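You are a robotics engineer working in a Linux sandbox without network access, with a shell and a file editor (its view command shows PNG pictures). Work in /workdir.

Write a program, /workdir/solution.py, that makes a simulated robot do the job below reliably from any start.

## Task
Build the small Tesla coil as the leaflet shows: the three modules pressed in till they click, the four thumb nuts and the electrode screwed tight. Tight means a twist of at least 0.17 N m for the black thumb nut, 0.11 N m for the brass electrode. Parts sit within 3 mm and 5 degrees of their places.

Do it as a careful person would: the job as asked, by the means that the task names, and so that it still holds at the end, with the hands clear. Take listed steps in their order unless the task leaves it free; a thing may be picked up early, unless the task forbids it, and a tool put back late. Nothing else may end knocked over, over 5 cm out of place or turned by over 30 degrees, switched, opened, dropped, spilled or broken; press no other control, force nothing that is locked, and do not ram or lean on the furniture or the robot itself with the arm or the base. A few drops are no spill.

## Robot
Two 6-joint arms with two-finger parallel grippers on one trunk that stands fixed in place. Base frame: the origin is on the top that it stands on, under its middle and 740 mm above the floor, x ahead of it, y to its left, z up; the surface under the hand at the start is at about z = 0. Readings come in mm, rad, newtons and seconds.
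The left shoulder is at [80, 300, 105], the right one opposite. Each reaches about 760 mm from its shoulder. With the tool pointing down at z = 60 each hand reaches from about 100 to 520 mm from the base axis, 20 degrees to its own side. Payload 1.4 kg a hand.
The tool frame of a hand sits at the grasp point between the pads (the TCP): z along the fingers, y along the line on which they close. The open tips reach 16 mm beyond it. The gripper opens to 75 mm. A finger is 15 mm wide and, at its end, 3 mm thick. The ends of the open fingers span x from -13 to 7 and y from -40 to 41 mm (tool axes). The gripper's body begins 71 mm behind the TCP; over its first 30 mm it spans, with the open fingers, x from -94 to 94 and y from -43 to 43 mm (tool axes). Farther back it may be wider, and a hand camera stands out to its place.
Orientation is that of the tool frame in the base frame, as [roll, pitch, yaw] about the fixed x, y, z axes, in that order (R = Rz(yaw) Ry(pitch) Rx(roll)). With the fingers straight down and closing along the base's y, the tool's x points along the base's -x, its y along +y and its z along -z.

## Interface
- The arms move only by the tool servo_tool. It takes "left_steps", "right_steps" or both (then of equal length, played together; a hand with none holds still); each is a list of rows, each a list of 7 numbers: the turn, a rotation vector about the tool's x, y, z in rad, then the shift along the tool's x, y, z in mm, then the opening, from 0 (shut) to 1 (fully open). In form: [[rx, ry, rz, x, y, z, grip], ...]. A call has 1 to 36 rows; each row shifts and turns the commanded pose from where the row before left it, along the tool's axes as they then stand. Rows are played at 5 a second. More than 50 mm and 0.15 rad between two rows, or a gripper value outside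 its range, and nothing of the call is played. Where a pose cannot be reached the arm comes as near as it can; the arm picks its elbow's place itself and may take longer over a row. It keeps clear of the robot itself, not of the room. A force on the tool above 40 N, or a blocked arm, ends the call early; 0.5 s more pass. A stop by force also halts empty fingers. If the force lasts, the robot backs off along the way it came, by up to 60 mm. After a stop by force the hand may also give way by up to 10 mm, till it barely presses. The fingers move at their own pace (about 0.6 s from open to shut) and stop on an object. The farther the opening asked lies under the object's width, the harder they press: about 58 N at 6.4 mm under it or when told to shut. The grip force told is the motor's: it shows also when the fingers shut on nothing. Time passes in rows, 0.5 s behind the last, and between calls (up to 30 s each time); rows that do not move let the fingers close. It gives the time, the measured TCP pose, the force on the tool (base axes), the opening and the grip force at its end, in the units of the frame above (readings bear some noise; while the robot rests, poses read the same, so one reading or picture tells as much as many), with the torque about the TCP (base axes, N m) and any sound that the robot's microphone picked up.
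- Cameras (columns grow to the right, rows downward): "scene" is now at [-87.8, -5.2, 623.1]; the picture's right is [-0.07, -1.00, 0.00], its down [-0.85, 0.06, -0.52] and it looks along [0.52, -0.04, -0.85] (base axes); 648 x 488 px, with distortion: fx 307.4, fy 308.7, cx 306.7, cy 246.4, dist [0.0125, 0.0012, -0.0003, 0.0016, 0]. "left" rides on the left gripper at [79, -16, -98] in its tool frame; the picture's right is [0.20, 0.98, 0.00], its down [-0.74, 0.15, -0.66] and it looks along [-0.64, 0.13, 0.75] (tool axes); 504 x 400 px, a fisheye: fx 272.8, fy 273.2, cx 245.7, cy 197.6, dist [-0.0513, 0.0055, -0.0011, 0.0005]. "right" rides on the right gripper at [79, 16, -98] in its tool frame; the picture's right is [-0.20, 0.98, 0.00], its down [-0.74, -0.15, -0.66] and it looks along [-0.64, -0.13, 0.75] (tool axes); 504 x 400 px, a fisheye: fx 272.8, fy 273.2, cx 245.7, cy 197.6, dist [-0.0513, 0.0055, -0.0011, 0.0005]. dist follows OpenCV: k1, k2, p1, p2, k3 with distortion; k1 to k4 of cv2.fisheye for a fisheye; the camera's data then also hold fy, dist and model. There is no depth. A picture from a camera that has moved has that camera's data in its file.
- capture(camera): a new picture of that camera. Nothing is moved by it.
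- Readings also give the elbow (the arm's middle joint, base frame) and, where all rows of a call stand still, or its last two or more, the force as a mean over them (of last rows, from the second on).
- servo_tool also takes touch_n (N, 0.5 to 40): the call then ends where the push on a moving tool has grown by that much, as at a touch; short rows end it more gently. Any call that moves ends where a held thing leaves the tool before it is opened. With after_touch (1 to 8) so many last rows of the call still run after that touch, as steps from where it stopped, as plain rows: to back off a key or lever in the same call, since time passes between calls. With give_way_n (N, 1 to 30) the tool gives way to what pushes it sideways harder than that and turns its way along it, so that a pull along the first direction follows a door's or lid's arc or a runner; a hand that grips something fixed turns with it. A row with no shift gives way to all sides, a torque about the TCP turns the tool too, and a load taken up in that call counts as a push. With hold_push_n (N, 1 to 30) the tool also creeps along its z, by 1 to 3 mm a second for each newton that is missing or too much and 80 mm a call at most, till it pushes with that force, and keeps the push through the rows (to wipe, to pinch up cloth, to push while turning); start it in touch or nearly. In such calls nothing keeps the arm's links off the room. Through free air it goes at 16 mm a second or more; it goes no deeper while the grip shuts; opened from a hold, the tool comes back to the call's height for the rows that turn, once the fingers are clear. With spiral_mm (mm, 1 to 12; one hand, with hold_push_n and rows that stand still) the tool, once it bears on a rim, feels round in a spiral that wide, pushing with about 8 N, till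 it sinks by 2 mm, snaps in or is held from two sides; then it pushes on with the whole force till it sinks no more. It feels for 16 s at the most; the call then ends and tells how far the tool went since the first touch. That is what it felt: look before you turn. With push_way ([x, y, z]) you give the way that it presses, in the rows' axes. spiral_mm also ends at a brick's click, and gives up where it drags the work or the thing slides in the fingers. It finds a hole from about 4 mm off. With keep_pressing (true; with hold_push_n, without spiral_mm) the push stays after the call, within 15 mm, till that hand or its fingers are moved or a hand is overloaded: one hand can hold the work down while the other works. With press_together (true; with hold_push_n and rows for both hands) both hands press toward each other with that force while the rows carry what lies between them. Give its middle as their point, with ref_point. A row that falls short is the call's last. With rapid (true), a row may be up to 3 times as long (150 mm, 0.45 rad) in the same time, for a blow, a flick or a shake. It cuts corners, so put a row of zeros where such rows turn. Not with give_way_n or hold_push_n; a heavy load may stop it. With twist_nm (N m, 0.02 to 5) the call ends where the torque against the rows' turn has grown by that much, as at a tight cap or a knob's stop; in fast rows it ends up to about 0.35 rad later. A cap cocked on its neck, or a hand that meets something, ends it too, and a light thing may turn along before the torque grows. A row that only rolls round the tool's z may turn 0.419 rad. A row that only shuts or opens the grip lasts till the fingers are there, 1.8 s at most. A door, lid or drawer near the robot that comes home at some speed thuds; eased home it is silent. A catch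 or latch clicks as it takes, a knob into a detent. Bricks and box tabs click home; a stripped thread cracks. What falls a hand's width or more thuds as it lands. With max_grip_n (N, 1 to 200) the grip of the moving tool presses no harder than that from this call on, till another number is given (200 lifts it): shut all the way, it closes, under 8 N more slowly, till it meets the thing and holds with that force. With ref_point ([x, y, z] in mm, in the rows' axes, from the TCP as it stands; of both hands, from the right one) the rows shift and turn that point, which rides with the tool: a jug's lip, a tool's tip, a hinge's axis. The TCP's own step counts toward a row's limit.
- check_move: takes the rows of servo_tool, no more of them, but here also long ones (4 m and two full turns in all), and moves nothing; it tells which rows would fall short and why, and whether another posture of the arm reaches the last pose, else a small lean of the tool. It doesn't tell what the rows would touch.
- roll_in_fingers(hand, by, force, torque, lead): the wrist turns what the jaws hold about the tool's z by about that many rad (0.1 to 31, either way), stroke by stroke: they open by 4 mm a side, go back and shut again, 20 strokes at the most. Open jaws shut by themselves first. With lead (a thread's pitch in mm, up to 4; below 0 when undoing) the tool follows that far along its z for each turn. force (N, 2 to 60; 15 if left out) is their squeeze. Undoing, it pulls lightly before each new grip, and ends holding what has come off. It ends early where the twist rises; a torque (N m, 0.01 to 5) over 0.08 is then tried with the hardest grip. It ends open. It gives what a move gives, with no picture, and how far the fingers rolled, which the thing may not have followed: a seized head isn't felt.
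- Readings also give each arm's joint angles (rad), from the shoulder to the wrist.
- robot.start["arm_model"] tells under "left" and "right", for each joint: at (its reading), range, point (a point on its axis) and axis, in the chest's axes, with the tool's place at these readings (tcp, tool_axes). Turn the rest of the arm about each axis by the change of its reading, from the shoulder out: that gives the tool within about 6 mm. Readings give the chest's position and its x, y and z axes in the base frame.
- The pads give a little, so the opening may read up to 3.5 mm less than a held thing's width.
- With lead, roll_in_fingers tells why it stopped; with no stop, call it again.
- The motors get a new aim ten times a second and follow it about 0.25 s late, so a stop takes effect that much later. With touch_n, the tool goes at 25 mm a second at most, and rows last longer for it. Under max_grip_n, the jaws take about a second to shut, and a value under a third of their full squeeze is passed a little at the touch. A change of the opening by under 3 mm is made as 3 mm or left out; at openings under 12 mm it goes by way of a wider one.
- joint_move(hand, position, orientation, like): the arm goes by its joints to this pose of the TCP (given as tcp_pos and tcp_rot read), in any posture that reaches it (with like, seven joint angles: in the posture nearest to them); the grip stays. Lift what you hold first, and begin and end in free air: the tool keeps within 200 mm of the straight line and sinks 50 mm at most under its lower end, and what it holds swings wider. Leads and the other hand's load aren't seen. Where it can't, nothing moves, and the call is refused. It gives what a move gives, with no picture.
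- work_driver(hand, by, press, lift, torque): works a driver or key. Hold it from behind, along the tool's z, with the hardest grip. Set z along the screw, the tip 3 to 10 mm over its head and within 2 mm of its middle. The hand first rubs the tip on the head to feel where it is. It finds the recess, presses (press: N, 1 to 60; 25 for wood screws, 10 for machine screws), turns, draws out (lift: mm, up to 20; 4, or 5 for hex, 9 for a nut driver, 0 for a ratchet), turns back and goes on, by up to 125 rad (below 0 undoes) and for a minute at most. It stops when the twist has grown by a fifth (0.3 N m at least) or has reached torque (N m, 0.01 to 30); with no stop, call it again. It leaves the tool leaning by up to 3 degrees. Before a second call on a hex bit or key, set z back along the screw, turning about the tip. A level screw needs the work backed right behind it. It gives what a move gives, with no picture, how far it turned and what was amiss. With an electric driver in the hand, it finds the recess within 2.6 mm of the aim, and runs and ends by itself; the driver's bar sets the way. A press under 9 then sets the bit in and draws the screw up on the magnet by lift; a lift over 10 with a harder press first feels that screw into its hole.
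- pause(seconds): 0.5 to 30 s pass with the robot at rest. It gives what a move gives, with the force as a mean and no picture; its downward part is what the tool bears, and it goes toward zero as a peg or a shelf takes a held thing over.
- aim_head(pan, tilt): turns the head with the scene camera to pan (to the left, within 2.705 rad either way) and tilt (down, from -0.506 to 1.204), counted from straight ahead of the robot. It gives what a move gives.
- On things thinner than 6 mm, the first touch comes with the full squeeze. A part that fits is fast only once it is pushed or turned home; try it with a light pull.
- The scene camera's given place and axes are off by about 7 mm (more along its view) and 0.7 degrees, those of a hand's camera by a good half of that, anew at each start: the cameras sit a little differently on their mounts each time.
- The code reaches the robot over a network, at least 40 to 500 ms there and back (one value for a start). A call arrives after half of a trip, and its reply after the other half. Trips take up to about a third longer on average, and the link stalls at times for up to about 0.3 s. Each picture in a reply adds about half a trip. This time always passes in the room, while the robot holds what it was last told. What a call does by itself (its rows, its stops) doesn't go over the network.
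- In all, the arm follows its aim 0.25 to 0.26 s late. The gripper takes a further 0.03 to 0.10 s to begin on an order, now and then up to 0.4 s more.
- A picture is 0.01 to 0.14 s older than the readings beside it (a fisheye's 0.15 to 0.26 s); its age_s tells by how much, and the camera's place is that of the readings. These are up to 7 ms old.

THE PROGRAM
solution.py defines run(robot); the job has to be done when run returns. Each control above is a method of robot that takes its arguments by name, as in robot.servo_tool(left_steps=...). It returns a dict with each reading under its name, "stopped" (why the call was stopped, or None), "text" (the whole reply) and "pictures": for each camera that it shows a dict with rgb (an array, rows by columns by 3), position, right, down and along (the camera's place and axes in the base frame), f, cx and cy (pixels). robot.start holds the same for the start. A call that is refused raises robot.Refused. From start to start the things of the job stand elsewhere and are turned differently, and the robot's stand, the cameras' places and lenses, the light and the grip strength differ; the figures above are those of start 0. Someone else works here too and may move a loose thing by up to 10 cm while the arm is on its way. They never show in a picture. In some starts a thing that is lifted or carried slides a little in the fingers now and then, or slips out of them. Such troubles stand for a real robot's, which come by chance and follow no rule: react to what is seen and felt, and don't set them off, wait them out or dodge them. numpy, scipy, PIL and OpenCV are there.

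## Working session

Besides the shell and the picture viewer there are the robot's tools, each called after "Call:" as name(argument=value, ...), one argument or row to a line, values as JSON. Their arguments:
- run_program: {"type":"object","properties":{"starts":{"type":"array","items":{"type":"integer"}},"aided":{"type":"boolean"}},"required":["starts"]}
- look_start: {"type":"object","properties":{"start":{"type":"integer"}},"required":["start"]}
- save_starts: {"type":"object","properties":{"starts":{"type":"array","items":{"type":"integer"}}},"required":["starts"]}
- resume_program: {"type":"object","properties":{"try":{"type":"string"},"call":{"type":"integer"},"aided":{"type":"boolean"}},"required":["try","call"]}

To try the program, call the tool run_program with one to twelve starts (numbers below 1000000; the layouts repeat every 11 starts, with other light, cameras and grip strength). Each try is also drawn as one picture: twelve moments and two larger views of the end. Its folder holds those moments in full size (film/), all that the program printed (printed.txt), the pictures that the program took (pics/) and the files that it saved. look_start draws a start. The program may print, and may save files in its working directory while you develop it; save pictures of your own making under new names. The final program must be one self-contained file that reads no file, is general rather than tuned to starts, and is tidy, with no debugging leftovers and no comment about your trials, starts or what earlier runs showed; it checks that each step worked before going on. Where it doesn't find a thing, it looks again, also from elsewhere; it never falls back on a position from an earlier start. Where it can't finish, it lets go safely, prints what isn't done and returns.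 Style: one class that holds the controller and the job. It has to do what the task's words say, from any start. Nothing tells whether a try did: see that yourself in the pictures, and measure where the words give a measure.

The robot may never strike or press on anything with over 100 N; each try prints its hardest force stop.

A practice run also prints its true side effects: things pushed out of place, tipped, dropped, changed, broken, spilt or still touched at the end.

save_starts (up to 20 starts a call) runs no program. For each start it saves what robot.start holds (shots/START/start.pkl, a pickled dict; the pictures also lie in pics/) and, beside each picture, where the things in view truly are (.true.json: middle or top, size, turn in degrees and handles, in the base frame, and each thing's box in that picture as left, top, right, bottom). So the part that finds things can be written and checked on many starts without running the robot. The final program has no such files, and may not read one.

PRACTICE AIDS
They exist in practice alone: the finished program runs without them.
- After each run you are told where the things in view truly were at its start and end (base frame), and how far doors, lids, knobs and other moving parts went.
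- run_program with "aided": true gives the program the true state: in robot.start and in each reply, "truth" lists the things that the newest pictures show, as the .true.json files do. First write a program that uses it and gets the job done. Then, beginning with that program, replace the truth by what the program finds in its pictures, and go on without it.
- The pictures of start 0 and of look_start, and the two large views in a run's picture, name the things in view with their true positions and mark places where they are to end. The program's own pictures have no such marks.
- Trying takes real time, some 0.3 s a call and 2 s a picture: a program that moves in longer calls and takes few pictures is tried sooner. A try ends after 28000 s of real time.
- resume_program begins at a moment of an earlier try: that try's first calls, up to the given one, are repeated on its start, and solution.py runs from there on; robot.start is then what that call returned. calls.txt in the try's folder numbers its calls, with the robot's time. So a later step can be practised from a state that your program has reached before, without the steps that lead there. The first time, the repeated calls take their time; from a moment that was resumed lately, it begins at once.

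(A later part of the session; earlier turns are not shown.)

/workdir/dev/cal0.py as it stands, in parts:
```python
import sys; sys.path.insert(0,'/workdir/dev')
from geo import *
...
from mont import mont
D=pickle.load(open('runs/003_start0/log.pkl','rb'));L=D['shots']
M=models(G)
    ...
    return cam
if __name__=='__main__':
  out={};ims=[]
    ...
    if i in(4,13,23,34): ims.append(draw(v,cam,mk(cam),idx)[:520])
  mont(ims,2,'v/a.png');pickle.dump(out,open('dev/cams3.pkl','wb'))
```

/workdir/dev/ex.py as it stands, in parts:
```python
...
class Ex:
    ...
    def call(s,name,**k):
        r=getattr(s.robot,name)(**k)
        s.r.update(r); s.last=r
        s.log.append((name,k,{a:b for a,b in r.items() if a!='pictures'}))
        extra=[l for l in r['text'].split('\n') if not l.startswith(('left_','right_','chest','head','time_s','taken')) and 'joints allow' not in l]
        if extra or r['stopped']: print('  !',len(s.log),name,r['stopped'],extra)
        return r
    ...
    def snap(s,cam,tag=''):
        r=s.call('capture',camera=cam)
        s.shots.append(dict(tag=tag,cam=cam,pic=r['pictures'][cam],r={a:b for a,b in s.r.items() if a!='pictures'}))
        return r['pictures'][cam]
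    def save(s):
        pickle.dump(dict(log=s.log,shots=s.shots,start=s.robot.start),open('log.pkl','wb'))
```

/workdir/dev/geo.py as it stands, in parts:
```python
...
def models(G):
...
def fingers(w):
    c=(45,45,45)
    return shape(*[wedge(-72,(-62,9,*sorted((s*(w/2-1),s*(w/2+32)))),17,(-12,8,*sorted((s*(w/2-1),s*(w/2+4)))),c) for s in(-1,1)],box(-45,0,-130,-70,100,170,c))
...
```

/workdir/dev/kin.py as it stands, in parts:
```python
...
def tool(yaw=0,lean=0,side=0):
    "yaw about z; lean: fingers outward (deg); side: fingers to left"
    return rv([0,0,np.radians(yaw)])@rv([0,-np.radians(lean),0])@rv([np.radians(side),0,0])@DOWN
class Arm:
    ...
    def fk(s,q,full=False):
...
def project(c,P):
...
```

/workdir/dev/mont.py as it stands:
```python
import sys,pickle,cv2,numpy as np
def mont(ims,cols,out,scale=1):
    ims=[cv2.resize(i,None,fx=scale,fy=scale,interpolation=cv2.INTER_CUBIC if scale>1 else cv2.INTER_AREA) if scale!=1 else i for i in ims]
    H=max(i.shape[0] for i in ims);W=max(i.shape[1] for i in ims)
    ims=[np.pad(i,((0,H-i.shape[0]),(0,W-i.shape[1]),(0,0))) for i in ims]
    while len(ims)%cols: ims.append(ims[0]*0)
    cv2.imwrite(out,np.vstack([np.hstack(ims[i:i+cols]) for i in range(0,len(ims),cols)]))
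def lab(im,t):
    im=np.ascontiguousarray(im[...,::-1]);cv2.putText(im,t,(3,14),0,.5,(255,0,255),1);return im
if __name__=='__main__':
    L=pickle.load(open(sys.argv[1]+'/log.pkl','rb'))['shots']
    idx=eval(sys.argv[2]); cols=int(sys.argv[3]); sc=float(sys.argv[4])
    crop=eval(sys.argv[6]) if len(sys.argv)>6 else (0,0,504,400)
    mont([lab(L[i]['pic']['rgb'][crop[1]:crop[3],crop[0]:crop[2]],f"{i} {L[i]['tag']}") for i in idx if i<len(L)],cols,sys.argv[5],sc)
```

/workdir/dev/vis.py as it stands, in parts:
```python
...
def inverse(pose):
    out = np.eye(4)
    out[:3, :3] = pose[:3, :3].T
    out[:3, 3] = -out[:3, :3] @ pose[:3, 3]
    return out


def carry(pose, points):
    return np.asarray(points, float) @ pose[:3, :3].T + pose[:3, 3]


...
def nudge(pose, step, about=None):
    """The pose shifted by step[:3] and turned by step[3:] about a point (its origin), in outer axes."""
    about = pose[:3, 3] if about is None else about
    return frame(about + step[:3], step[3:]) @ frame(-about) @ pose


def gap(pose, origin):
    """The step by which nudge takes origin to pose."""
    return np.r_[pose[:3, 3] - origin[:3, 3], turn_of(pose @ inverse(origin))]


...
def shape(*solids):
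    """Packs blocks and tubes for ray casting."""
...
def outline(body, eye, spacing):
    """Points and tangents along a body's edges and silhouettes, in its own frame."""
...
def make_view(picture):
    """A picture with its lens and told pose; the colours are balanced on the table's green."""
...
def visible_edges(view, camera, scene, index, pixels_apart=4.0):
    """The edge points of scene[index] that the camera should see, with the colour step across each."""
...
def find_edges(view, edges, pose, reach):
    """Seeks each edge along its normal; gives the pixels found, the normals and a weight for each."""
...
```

View /workdir/v/a.png

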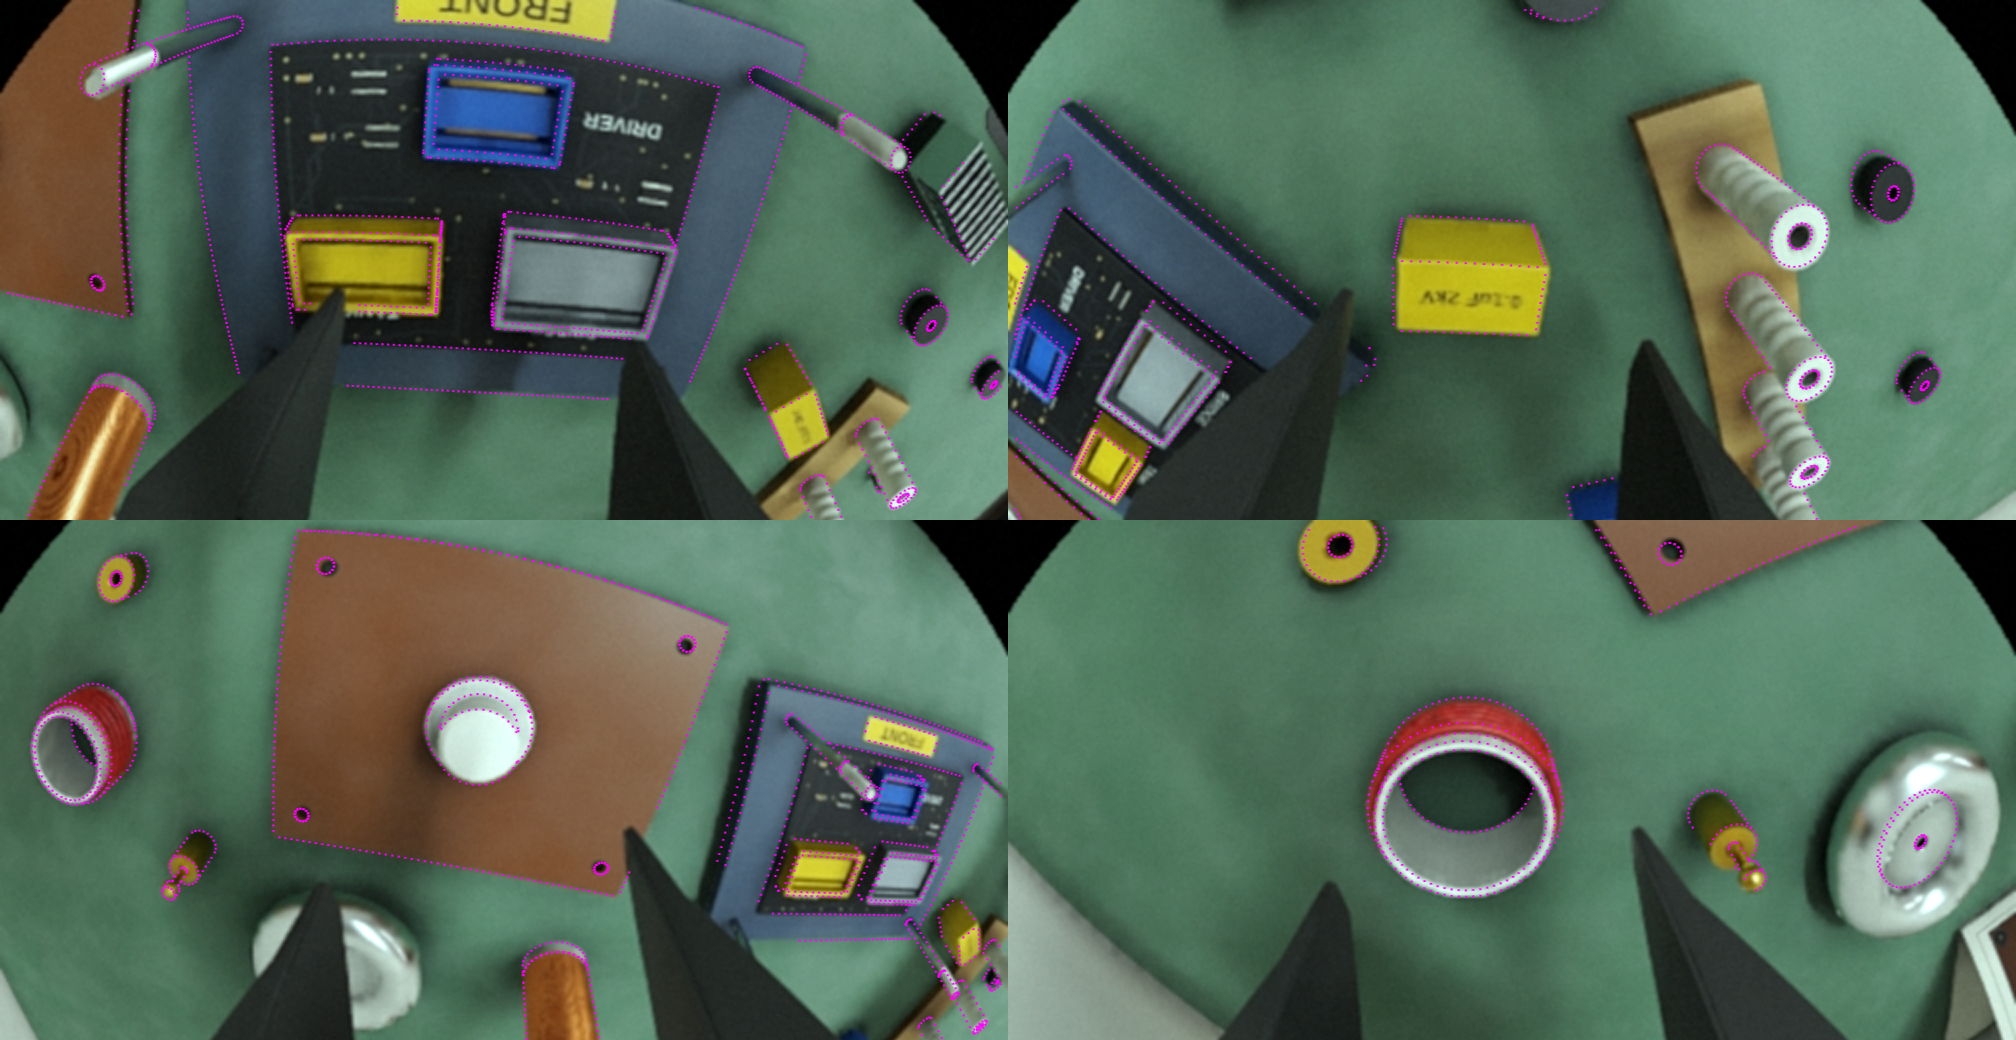

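```bash
cd /workdir; cat > dev/ba.py <<'EOF'
import sys; sys.path.insert(0,'/workdir/dev')
from geo import *
import pickle,scipy.sparse as sp,scipy.spatial
def ids(body,eye,spacing,pts):
    P,_=outline(body,eye,spacing);return scipy.spatial.cKDTree(P).query(pts)[1],len(P)
def bundle(views,G,free,models,iters=4,objsig=(.3,.3,.005),reach=(2.5,2,1.5,1.5,1.5,1.5)):
    "views: dicts with v,cam,mount,S(list of (name,key)),w ; objs: key->pose"
    objs={};
    for o in views:
        o['K']=[(n,tuple(np.round(p[:3,3]))) for n,p in o['S']]
        for k,(n,p) in zip(o['K'],o['S']): objs.setdefault(k,p)
    obj0=dict(objs);keys=list(objs);G0=dict(G)
    nv=len(views);nx=6*nv+3*len(keys)+len(free)
    for it in range(iters):
        M=models(G);Mp={f:models({**G,f:G[f]+1e-3}) for f in free}
        dep={n:[f for f in free if not(np.array_equal(M[n].corners,Mp[f][n].corners) and np.array_equal(M[n].tubes,Mp[f][n].tubes))] for n in M}
        H=np.zeros((nx,nx));b=np.zeros(nx);tot=0;ws=0
        for vi,o in enumerate(views):
            v,cam=o['v'],o['cam'];sc=[(M[k[0]],objs[k]) for k in o['K']]+[(fingers(o.get('w',75)),cam@inverse(o['mount']))]
            for si,k in enumerate(o['K']):
                body,pose=sc[si];dist=np.linalg.norm(carry(pose,body.middle)-cam[:3,3])
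                if dist>380: continue
                e=visible_edges(v,cam,sc,si)
                if len(e.points)<5: continue
                U,N,W=find_edges(v,e,inverse(cam)@pose,reach[it])
                eye=carry(inverse(pose),cam[:3,3]);spc=4*dist/v.focal[0];I,n=ids(body,eye,spc,e.points)
                res=lambda c=cam,p=pose,P=e.points:((project(v,carry(inverse(c)@p,P))-U)*N).sum(1)
                r=res();cols=[];J=[]
                for j,d in enumerate(np.eye(6)):
                    cols.append(6*vi+j);J.append((res(c=nudge(cam,d*1e-4))-r)/1e-4)
                for j,a in enumerate((0,1,5)):
                    cols.append(6*nv+3*keys.index(k)+j);J.append((res(p=nudge(pose,np.eye(6)[a]*1e-4))-r)/1e-4)
                for f in dep[k[0]]:
                    P,_=outline(Mp[f][k[0]],eye,spc)
                    if len(P)==n: cols.append(6*nv+3*len(keys)+free.index(f));J.append((res(P=P[I])-r)/1e-3)
                J=np.array(J).T;w=W/(1+(r/(0.35*reach[it]))**2)**2/.5**2
                H[np.ix_(cols,cols)]+=J.T@(J*w[:,None]);b[cols]+=J.T@(w*r);tot+=(w*r*r).sum();ws+=w.sum()
        for vi in range(nv): H[6*vi:6*vi+6,6*vi:6*vi+6]+=np.diag([.01]*3+[100]*3)
        for i,k in enumerate(keys):
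            d=gap(objs[k],obj0[k])[[0,1,5]];s=slice(6*nv+3*i,6*nv+3*i+3);p=1/np.array(objsig)**2
            H[s,s]+=np.diag(p);b[s]+=p*d
        for i,f in enumerate(free):
            j=6*nv+3*len(keys)+i;H[j,j]+=.25;b[j]+=.25*(G[f]-G0[f])
        C=np.linalg.inv(H);x=-C@b
        for vi,o in enumerate(views): o['cam']=nudge(o['cam'],x[6*vi:6*vi+6]);o['cov']=C[6*vi:6*vi+6,6*vi:6*vi+6]
        for i,k in enumerate(keys):
            d=np.zeros(6);d[[0,1,5]]=x[6*nv+3*i:6*nv+3*i+3];objs[k]=nudge(objs[k],d)
        for i,f in enumerate(free): G[f]+=x[6*nv+3*len(keys)+i]
        print(it,np.sqrt(tot/ws),ws/4)
    sd=np.sqrt(np.diag(C))[6*nv+3*len(keys):]
    print(' '.join(f'{f}={G[f]:.2f}({s:.2f})' for f,s in zip(free,sd)))
    return objs
if __name__=='__main__':
    L=pickle.load(open('runs/003_start0/log.pkl','rb'))['shots']
    O=pickle.load(open('dev/cams3.pkl','rb'))
    for i,o in O.items(): o['v']=make_view(L[i]['pic'])
    free=[k for k in G if k not in('px','py','dx','dy','iz','tz','uz','pz1','yz1','bz1','gz2','gz1')]
    objs=bundle(list(O.values()),G,free,models,6)
    for o in O.values(): del o['v']
    pickle.dump((O,G,objs),open('dev/cams3b.pkl','wb'))
EOF
time python3 dev/ba.py
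cat > dev/kinfit.py <<'EOF'
import sys; sys.path.insert(0,'/workdir/dev')
from geo import *
from kin import Arm
import pickle
O,G,objs=pickle.load(open('dev/cams3b.pkl','rb'))
st=pickle.load(open('shots/0/start.pkl','rb'))
np.set_printoptions(precision=2,suppress=True,linewidth=160)
def skew(v): return np.array([[0,-v[2],v[1]],[v[2],0,-v[0]],[-v[1],v[0],0]])
for h in('left','right'):
  a=Arm(st,h)
  for mode in('off+mount','+sag','+base','full'):
    A=[];y=[];W=[];I=[]
    for i,o in O.items():
        if o['h']!=h: continue
        q=np.array(o['q'])[[0,1,3,4,5,6]];p,R,J,P,Ax=a.fk(q,True)
        c=o['read'][:3,3];Jc=np.vstack([np.cross(Ax,c-P).T,Ax.T])
        Rt=o['tool'][:3,:3]
        cols=[Jc*.03,np.vstack([Rt*3,0*Rt]),np.vstack([0*Rt,Rt*.007])]
        if mode!='off+mount':
            com=[(P[1]+P[2])/2,(P[2]+P[3])/2,P[3],p-Rt[:,2]*110-Rt[:,0]*44];m=[1.4,1.0,.7,.9];first=[1,2,3,5]
            tau=np.array([sum(mm*np.cross(cc-P[j],[0,0,-9.81e-3])@Ax[j] for cc,mm,f in zip(com,m,first) if f>=j) for j in range(6)])
            cols.append(Jc*tau*.005)
        if mode in('+base','full'):
            cols+=[np.vstack([np.eye(3)*3,0*Rt]),np.vstack([-skew(c-P[0]),np.eye(3)])*.005]
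        if mode=='full':
            cols+=[Jc*(q-a.q0)*.01]
        A.append(np.hstack(cols));y.append(gap(o['cam'],o['read']));I.append(i)
        W.append(np.linalg.cholesky(np.linalg.inv(o['cov']+np.diag([.4]*3+[.002]*3)**2)).T)
    Aw=np.vstack([w@m for w,m in zip(W,A)]);yw=np.concatenate([w@v for w,v in zip(W,y)])
    x=np.linalg.solve(Aw.T@Aw+np.eye(Aw.shape[1]),Aw.T@yw)
    R=np.array([v-m@x for v,m in zip(y,A)])*[1,1,1,57.3,57.3,57.3]
    print(h,mode,'chi',np.std(yw-Aw@x).round(2),'mad',np.median(np.abs(R),0)*1.48,'\n   off',np.degrees(x[:6]*.03),'mount',x[6:9]*3,np.degrees(x[9:12]*.007),x[12:])
    if mode=='+sag': print(np.c_[I,R])
EOF
python3 dev/kinfit.py
```

```text
0 0.408718524544689 9003.192113532214
1 0.2994247995443422 9990.525827532514
2 0.23848789167479337 9421.195161961992
3 0.23300909526716287 9675.029379087913
4 0.22978732233951915 9839.967069887685
5 0.22808227723176086 9931.546950995118
pz=13.90(0.05) rx=74.14(0.03) ry=59.04(0.03) tr=2.84(0.02) t0=61.93(0.07) pcx=123.93(0.06) pcy=103.97(0.05) pcz=17.23(0.06) sz=27.50(0.06) wall=2.75(0.02) gx=-32.03(0.03) gy=16.09(0.03) gl=52.03(0.05) gw=35.84(0.04) yx=34.14(0.04) yy=16.11(0.03) yl=45.82(0.06) yw=27.76(0.05) bx=-0.01(0.04) by=-34.00(0.03) bl=35.96(0.07) bw=25.88(0.05) lx=56.58(0.15) ly=-64.11(0.04) lw=13.62(0.06) dz=5.27(0.06) hr=3.36(0.02) hx=73.89(0.04) hy=59.03(0.04) fr=22.45(0.03) fz=11.07(0.10) ur=15.71(0.05) nr=12.06(0.03) nz=13.31(0.08) nb=2.84(0.03) ir=9.01(0.02) ib=3.19(0.02) cr=11.02(0.05) cz=11.73(0.20) cb=3.70(0.05) pr=25.20(0.05) pb=22.85(0.04) wr=28.20(0.05) w0=7.47(0.11) w1=27.65(0.07) sr=18.61(0.03) s0=8.48(0.09) s1=114.36(0.46) s2=120.59(0.16) s3=144.64(0.27) str_=2.55(0.09) er=8.71(0.04) e1=23.50(0.10) e2=38.32(0.30) es=1.90(0.08) eb=4.03(0.09) e3=43.56(0.16) yz0=4.04(0.35) yL=40.11(0.09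) yW=22.17(0.08) bz0=4.35(0.28) bL=29.79(0.15) bW=20.41(0.18) gz0=5.06(0.40) gL=46.61(0.12) gW=29.99(0.15) wz=14.58(0.16) wb=3.16(0.04) wR=24.05(0.11)
left off+mount chi 2.12 mad [1.59 1.49 1.17 0.15 0.14 0.17] 
   off [ 1.36  0.92 -0.7   0.34  3.74 -4.07] mount [-2.71 -0.42 -2.79] [-0.55 -0.11  0.3 ] []
left +sag chi 1.95 mad [1.58 1.17 0.71 0.26 0.19 0.16] 
   off [ 1.44  0.83 -3.77  0.65  3.78 -4.  ] mount [-2.92 -0.19 -1.38] [-0.51 -0.06  0.28] [ 0.    0.01  1.85 -0.4  -0.92  0.01]
[[ 0.   -1.89 -2.08  0.39 -0.32 -0.01  0.04]
 [ 1.    1.51 -1.06  1.1   0.17  0.04  0.07]
 [ 2.    2.91 -1.03  0.41  0.36  0.1   0.23]
 [ 3.   -0.07 -0.43  0.29  0.16 -0.15 -0.2 ]
 [ 4.   -1.08 -0.13  0.48  0.22 -0.15 -0.15]
 [ 5.    2.36  0.18  0.83  0.23  0.15  0.2 ]
 [ 7.    2.3  -0.64  0.92  0.25  0.03  0.22]
 [ 8.    0.55 -0.05 -0.31  0.29 -0.25 -0.1 ]
 [ 9.    1.46  0.98  0.07  0.19 -0.01 -0.02]
 [10.   -0.18 -1.46  1.38  0.24  0.3   0.11]
 [11.   -2.44  0.88 -1.25 -0.05 -0.89 -0.18]
 [12.   -0.68 -0.79 -0.18 -0.08 -0.08  0.02]
 [13.   -1.07 -0.48  0.31 -0.03  0.06  0.01]
 [14.   -0.11 -1.37 -1.61 -0.06 -0.19 -0.12]
 [15.   -0.64 -0.69 -0.8  -0.02 -0.21  0.17]
 [16.    0.96  0.16 -1.72  0.02 -0.1   0.09]
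 [22.   -1.85 -2.1  -1.09 -0.46 -0.2   0.05]
 [43.   -0.89 -1.5   0.46  0.   -0.13 -0.01]
 [45.    0.82 -0.68 -0.39  0.01  0.13  0.14]]
left +base chi 0.77 mad [0.35 0.33 0.37 0.07 0.09 0.1 ] 
   off [ 1.27  0.09  0.31  0.26  3.69 -4.16] mount [-2.37  0.88 -1.77] [-0.4  -0.13  0.21] [ 0.    0.13  0.01  1.69  0.29 -0.    1.07 -1.59  0.39 -0.36 -1.45 -0.12]
left full chi 0.72 mad [0.33 0.32 0.42 0.07 0.1  0.08] 
   off [ 1.29  0.36  0.04  0.38  3.71 -4.15] mount [-2.17  0.85 -1.59] [-0.4  -0.12  0.21] [ 0.    0.04  0.06  1.15  0.03 -0.    1.07 -1.61  0.24 -0.46 -1.45 -0.13 -0.08  0.41  0.03 -0.36 -0.28 -0.26]
right off+mount chi 3.01 mad [1.49 1.09 1.28 0.46 0.73 0.15] 
   off [-0.32  0.09  0.02  0.24  0.04  2.68] mount [-2.14  4.11  3.62] [-0.51  0.19  0.03] []
right +sag chi 2.66 mad [1.38 0.71 1.89 0.41 0.35 0.17] 
   off [-0.31 -1.3  -1.27  0.46  0.09  2.72] mount [-2.85  4.09  5.98] [-0.57  0.53  0.02] [ 0.    0.49  0.79  2.27 -0.21 -0.  ]
[[23.   -0.56 -0.1  -0.65 -0.18 -0.27  0.04]
 [24.   -0.72 -1.45 -0.6  -0.25 -0.24  0.05]
 [25.    0.41 -2.55 -1.06 -0.31  0.13  0.14]
 [26.    0.43 -0.36 -0.61 -0.18 -0.08  0.01]
 [27.    1.23  0.3   0.67 -0.31  0.21  0.32]
 [28.    1.48 -4.08  3.91 -0.58 -0.37  1.08]
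 [29.   -0.4  -0.16 -1.36  0.11 -0.3   0.17]
 [30.   -0.57 -0.45  1.76  0.22 -0.76  0.07]
 [31.   -0.18 -2.6  -1.58  0.55 -0.01  0.37]
 [32.    1.17 -0.45  1.74  0.24 -0.08 -0.19]
 [33.   -0.01 -0.16 -1.12  0.02 -0.21 -0.  ]
 [34.    2.41 -2.06  1.28  1.24  0.21  0.12]
 [35.    2.25 -0.88  1.53  1.44  0.67 -0.  ]
 [36.    1.27  0.71  0.8   0.57 -0.19 -0.23]
 [37.    0.93  0.6   1.04  0.59 -0.14 -0.45]
 [38.   -0.13 -0.48 -0.67 -0.05 -0.24  0.02]
 [39.   -2.47  0.18 -1.53 -0.39 -0.77 -0.02]
 [40.   -1.71 -0.51 -1.65 -0.27 -0.65 -0.2 ]
 [41.   -3.01 -0.01 -1.44 -0.28 -0.75  0.07]]
right +base chi 1.68 mad [0.77 0.59 1.09 0.22 0.24 0.19] 
   off [-0.27  0.38  0.97 -0.08 -0.69  2.83] mount [-2.15  4.8   4.46] [-0.04  0.35 -0.02] [ 0.    0.21 -0.35  2.08  0.15 -0.01  0.83 -0.86  0.28  0.25 -4.14 -0.03]
right full chi 1.66 mad [0.72 0.63 1.1  0.21 0.25 0.15] 
   off [-0.3   0.42  0.88  0.05 -0.61  2.83] mount [-1.88  4.86  4.77] [-0.13  0.41 -0.02] [ 0.    0.17 -0.42  1.71  0.06 -0.01  0.96 -0.83  0.1   0.19 -4.06 -0.03  0.2   0.43  0.09 -0.4  -0.5  -0.37]
real	0m32.392s
user	0m38.054s
sys	0m0.575s
```

```bash
cd /workdir
python3 - <<'EOF'
import pickle
for i in range(11):
    s=pickle.load(open(f'shots/{i}/start.pkl','rb'));print(i,s['left_tcp_pos'],s['left_tcp_rot'],s['right_tcp_pos'],s['right_tcp_rot'],s['chest position'])
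EOF
cat > solution.py <<'EOF'
import sys; sys.path.insert(0,'/workdir/dev')
from ex import *
def run(robot):
    e=Ex(robot)
    H=('left','right')
    def both(f):
        rows={h:e.rows(h,f(h,1 if h=='left' else -1)) for h in H};n=max(map(len,rows.values()))
        e.call('servo_tool',**{h+'_steps':rows[h]+[[0]*6+[e.grip[h]]]*(n-len(rows[h])) for h in H})
    both(lambda h,s:[(e.pose(h)[0]+[0,0,15],tool(0)),(e.pose(h)[0]+[0,0,70],tool(0,20)),([280,300*s,240],tool(0,25))])
    e.snap('scene','up')
    both(lambda h,s:[([230,300*s,300],tool(0,45))])
    e.snap('scene','fold')
    both(lambda h,s:[([170,170*s,300],tool(-50*s,45))])
    e.snap('scene','in')
    both(lambda h,s:[([230,300*s,240],tool(0,25)),([210,420*s,240],tool(40*s,25))])
    e.snap('scene','out')
    both(lambda h,s:[([220,380*s,155],tool(25*s,0))])
    for g in (1,.6,.3,0):
        e.grip={h:g for h in H}
        e.call('servo_tool',**{h+'_steps':[[0]*6+[g]]*3 for h in H})
        for h in H: e.snap(h,f'grip {g}')
    e.save()
EOF
```

```text
0 [398.6, 297.6, 131.9] [-3.138, 0.003, -3.137] [398.6, -297.6, 131.1] [3.136, 0.003, 3.14] [0.1, 0.1, 105.1]
1 [396.6, 297.6, 133.2] [-3.138, -0.003, -3.136] [399.2, -297.8, 130.9] [3.136, 0.007, 3.138] [0.1, 0.1, 105.0]
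2 [398.4, 297.4, 133.6] [-3.138, 0.002, -3.138] [398.9, -297.4, 130.9] [3.136, 0.005, 3.138] [-0.0, 0.0, 105.0]
3 [397.0, 297.6, 132.4] [-3.138, -0.002, -3.134] [388.2, -219.5, 131.2] [3.138, 0.0, -3.137] [0.3, -0.0, 105.1]
4 [399.2, 297.3, 131.5] [-3.135, 0.005, -3.138] [398.2, -297.6, 130.8] [3.139, 0.002, 3.136] [-0.1, -0.0, 105.0]
5 [399.3, 297.4, 133.1] [-3.136, 0.005, -3.136] [397.3, -297.2, 131.5] [3.136, -0.002, 3.136] [0.1, -0.1, 104.9]
6 [397.2, 297.6, 132.7] [-3.136, -0.002, -3.138] [399.1, -297.8, 130.9] [3.138, 0.007, 3.136] [0.1, 0.1, 105.0]
7 [398.6, 297.5, 135.6] [-3.136, 0.002, -3.138] [400.0, -297.8, 130.8] [3.138, 0.009, 3.14] [-0.0, 0.1, 104.8]
8 [398.6, 297.2, 121.7] [-3.136, 0.005, -3.138] [398.1, -297.7, 131.3] [3.138, 0.002, 3.136] [0.0, 0.0, 105.0]
9 [399.4, 297.2, 120.2] [-3.138, 0.007, -3.136] [397.3, -296.9, 131.8] [3.136, -0.002, 3.138] [0.0, -0.0, 105.1]
10 [398.2, 297.2, 131.9] [-3.136, 0.004, -3.137] [399.9, -297.8, 130.8] [3.138, 0.009, 3.135] [-0.2, 0.0, 105.0]
```

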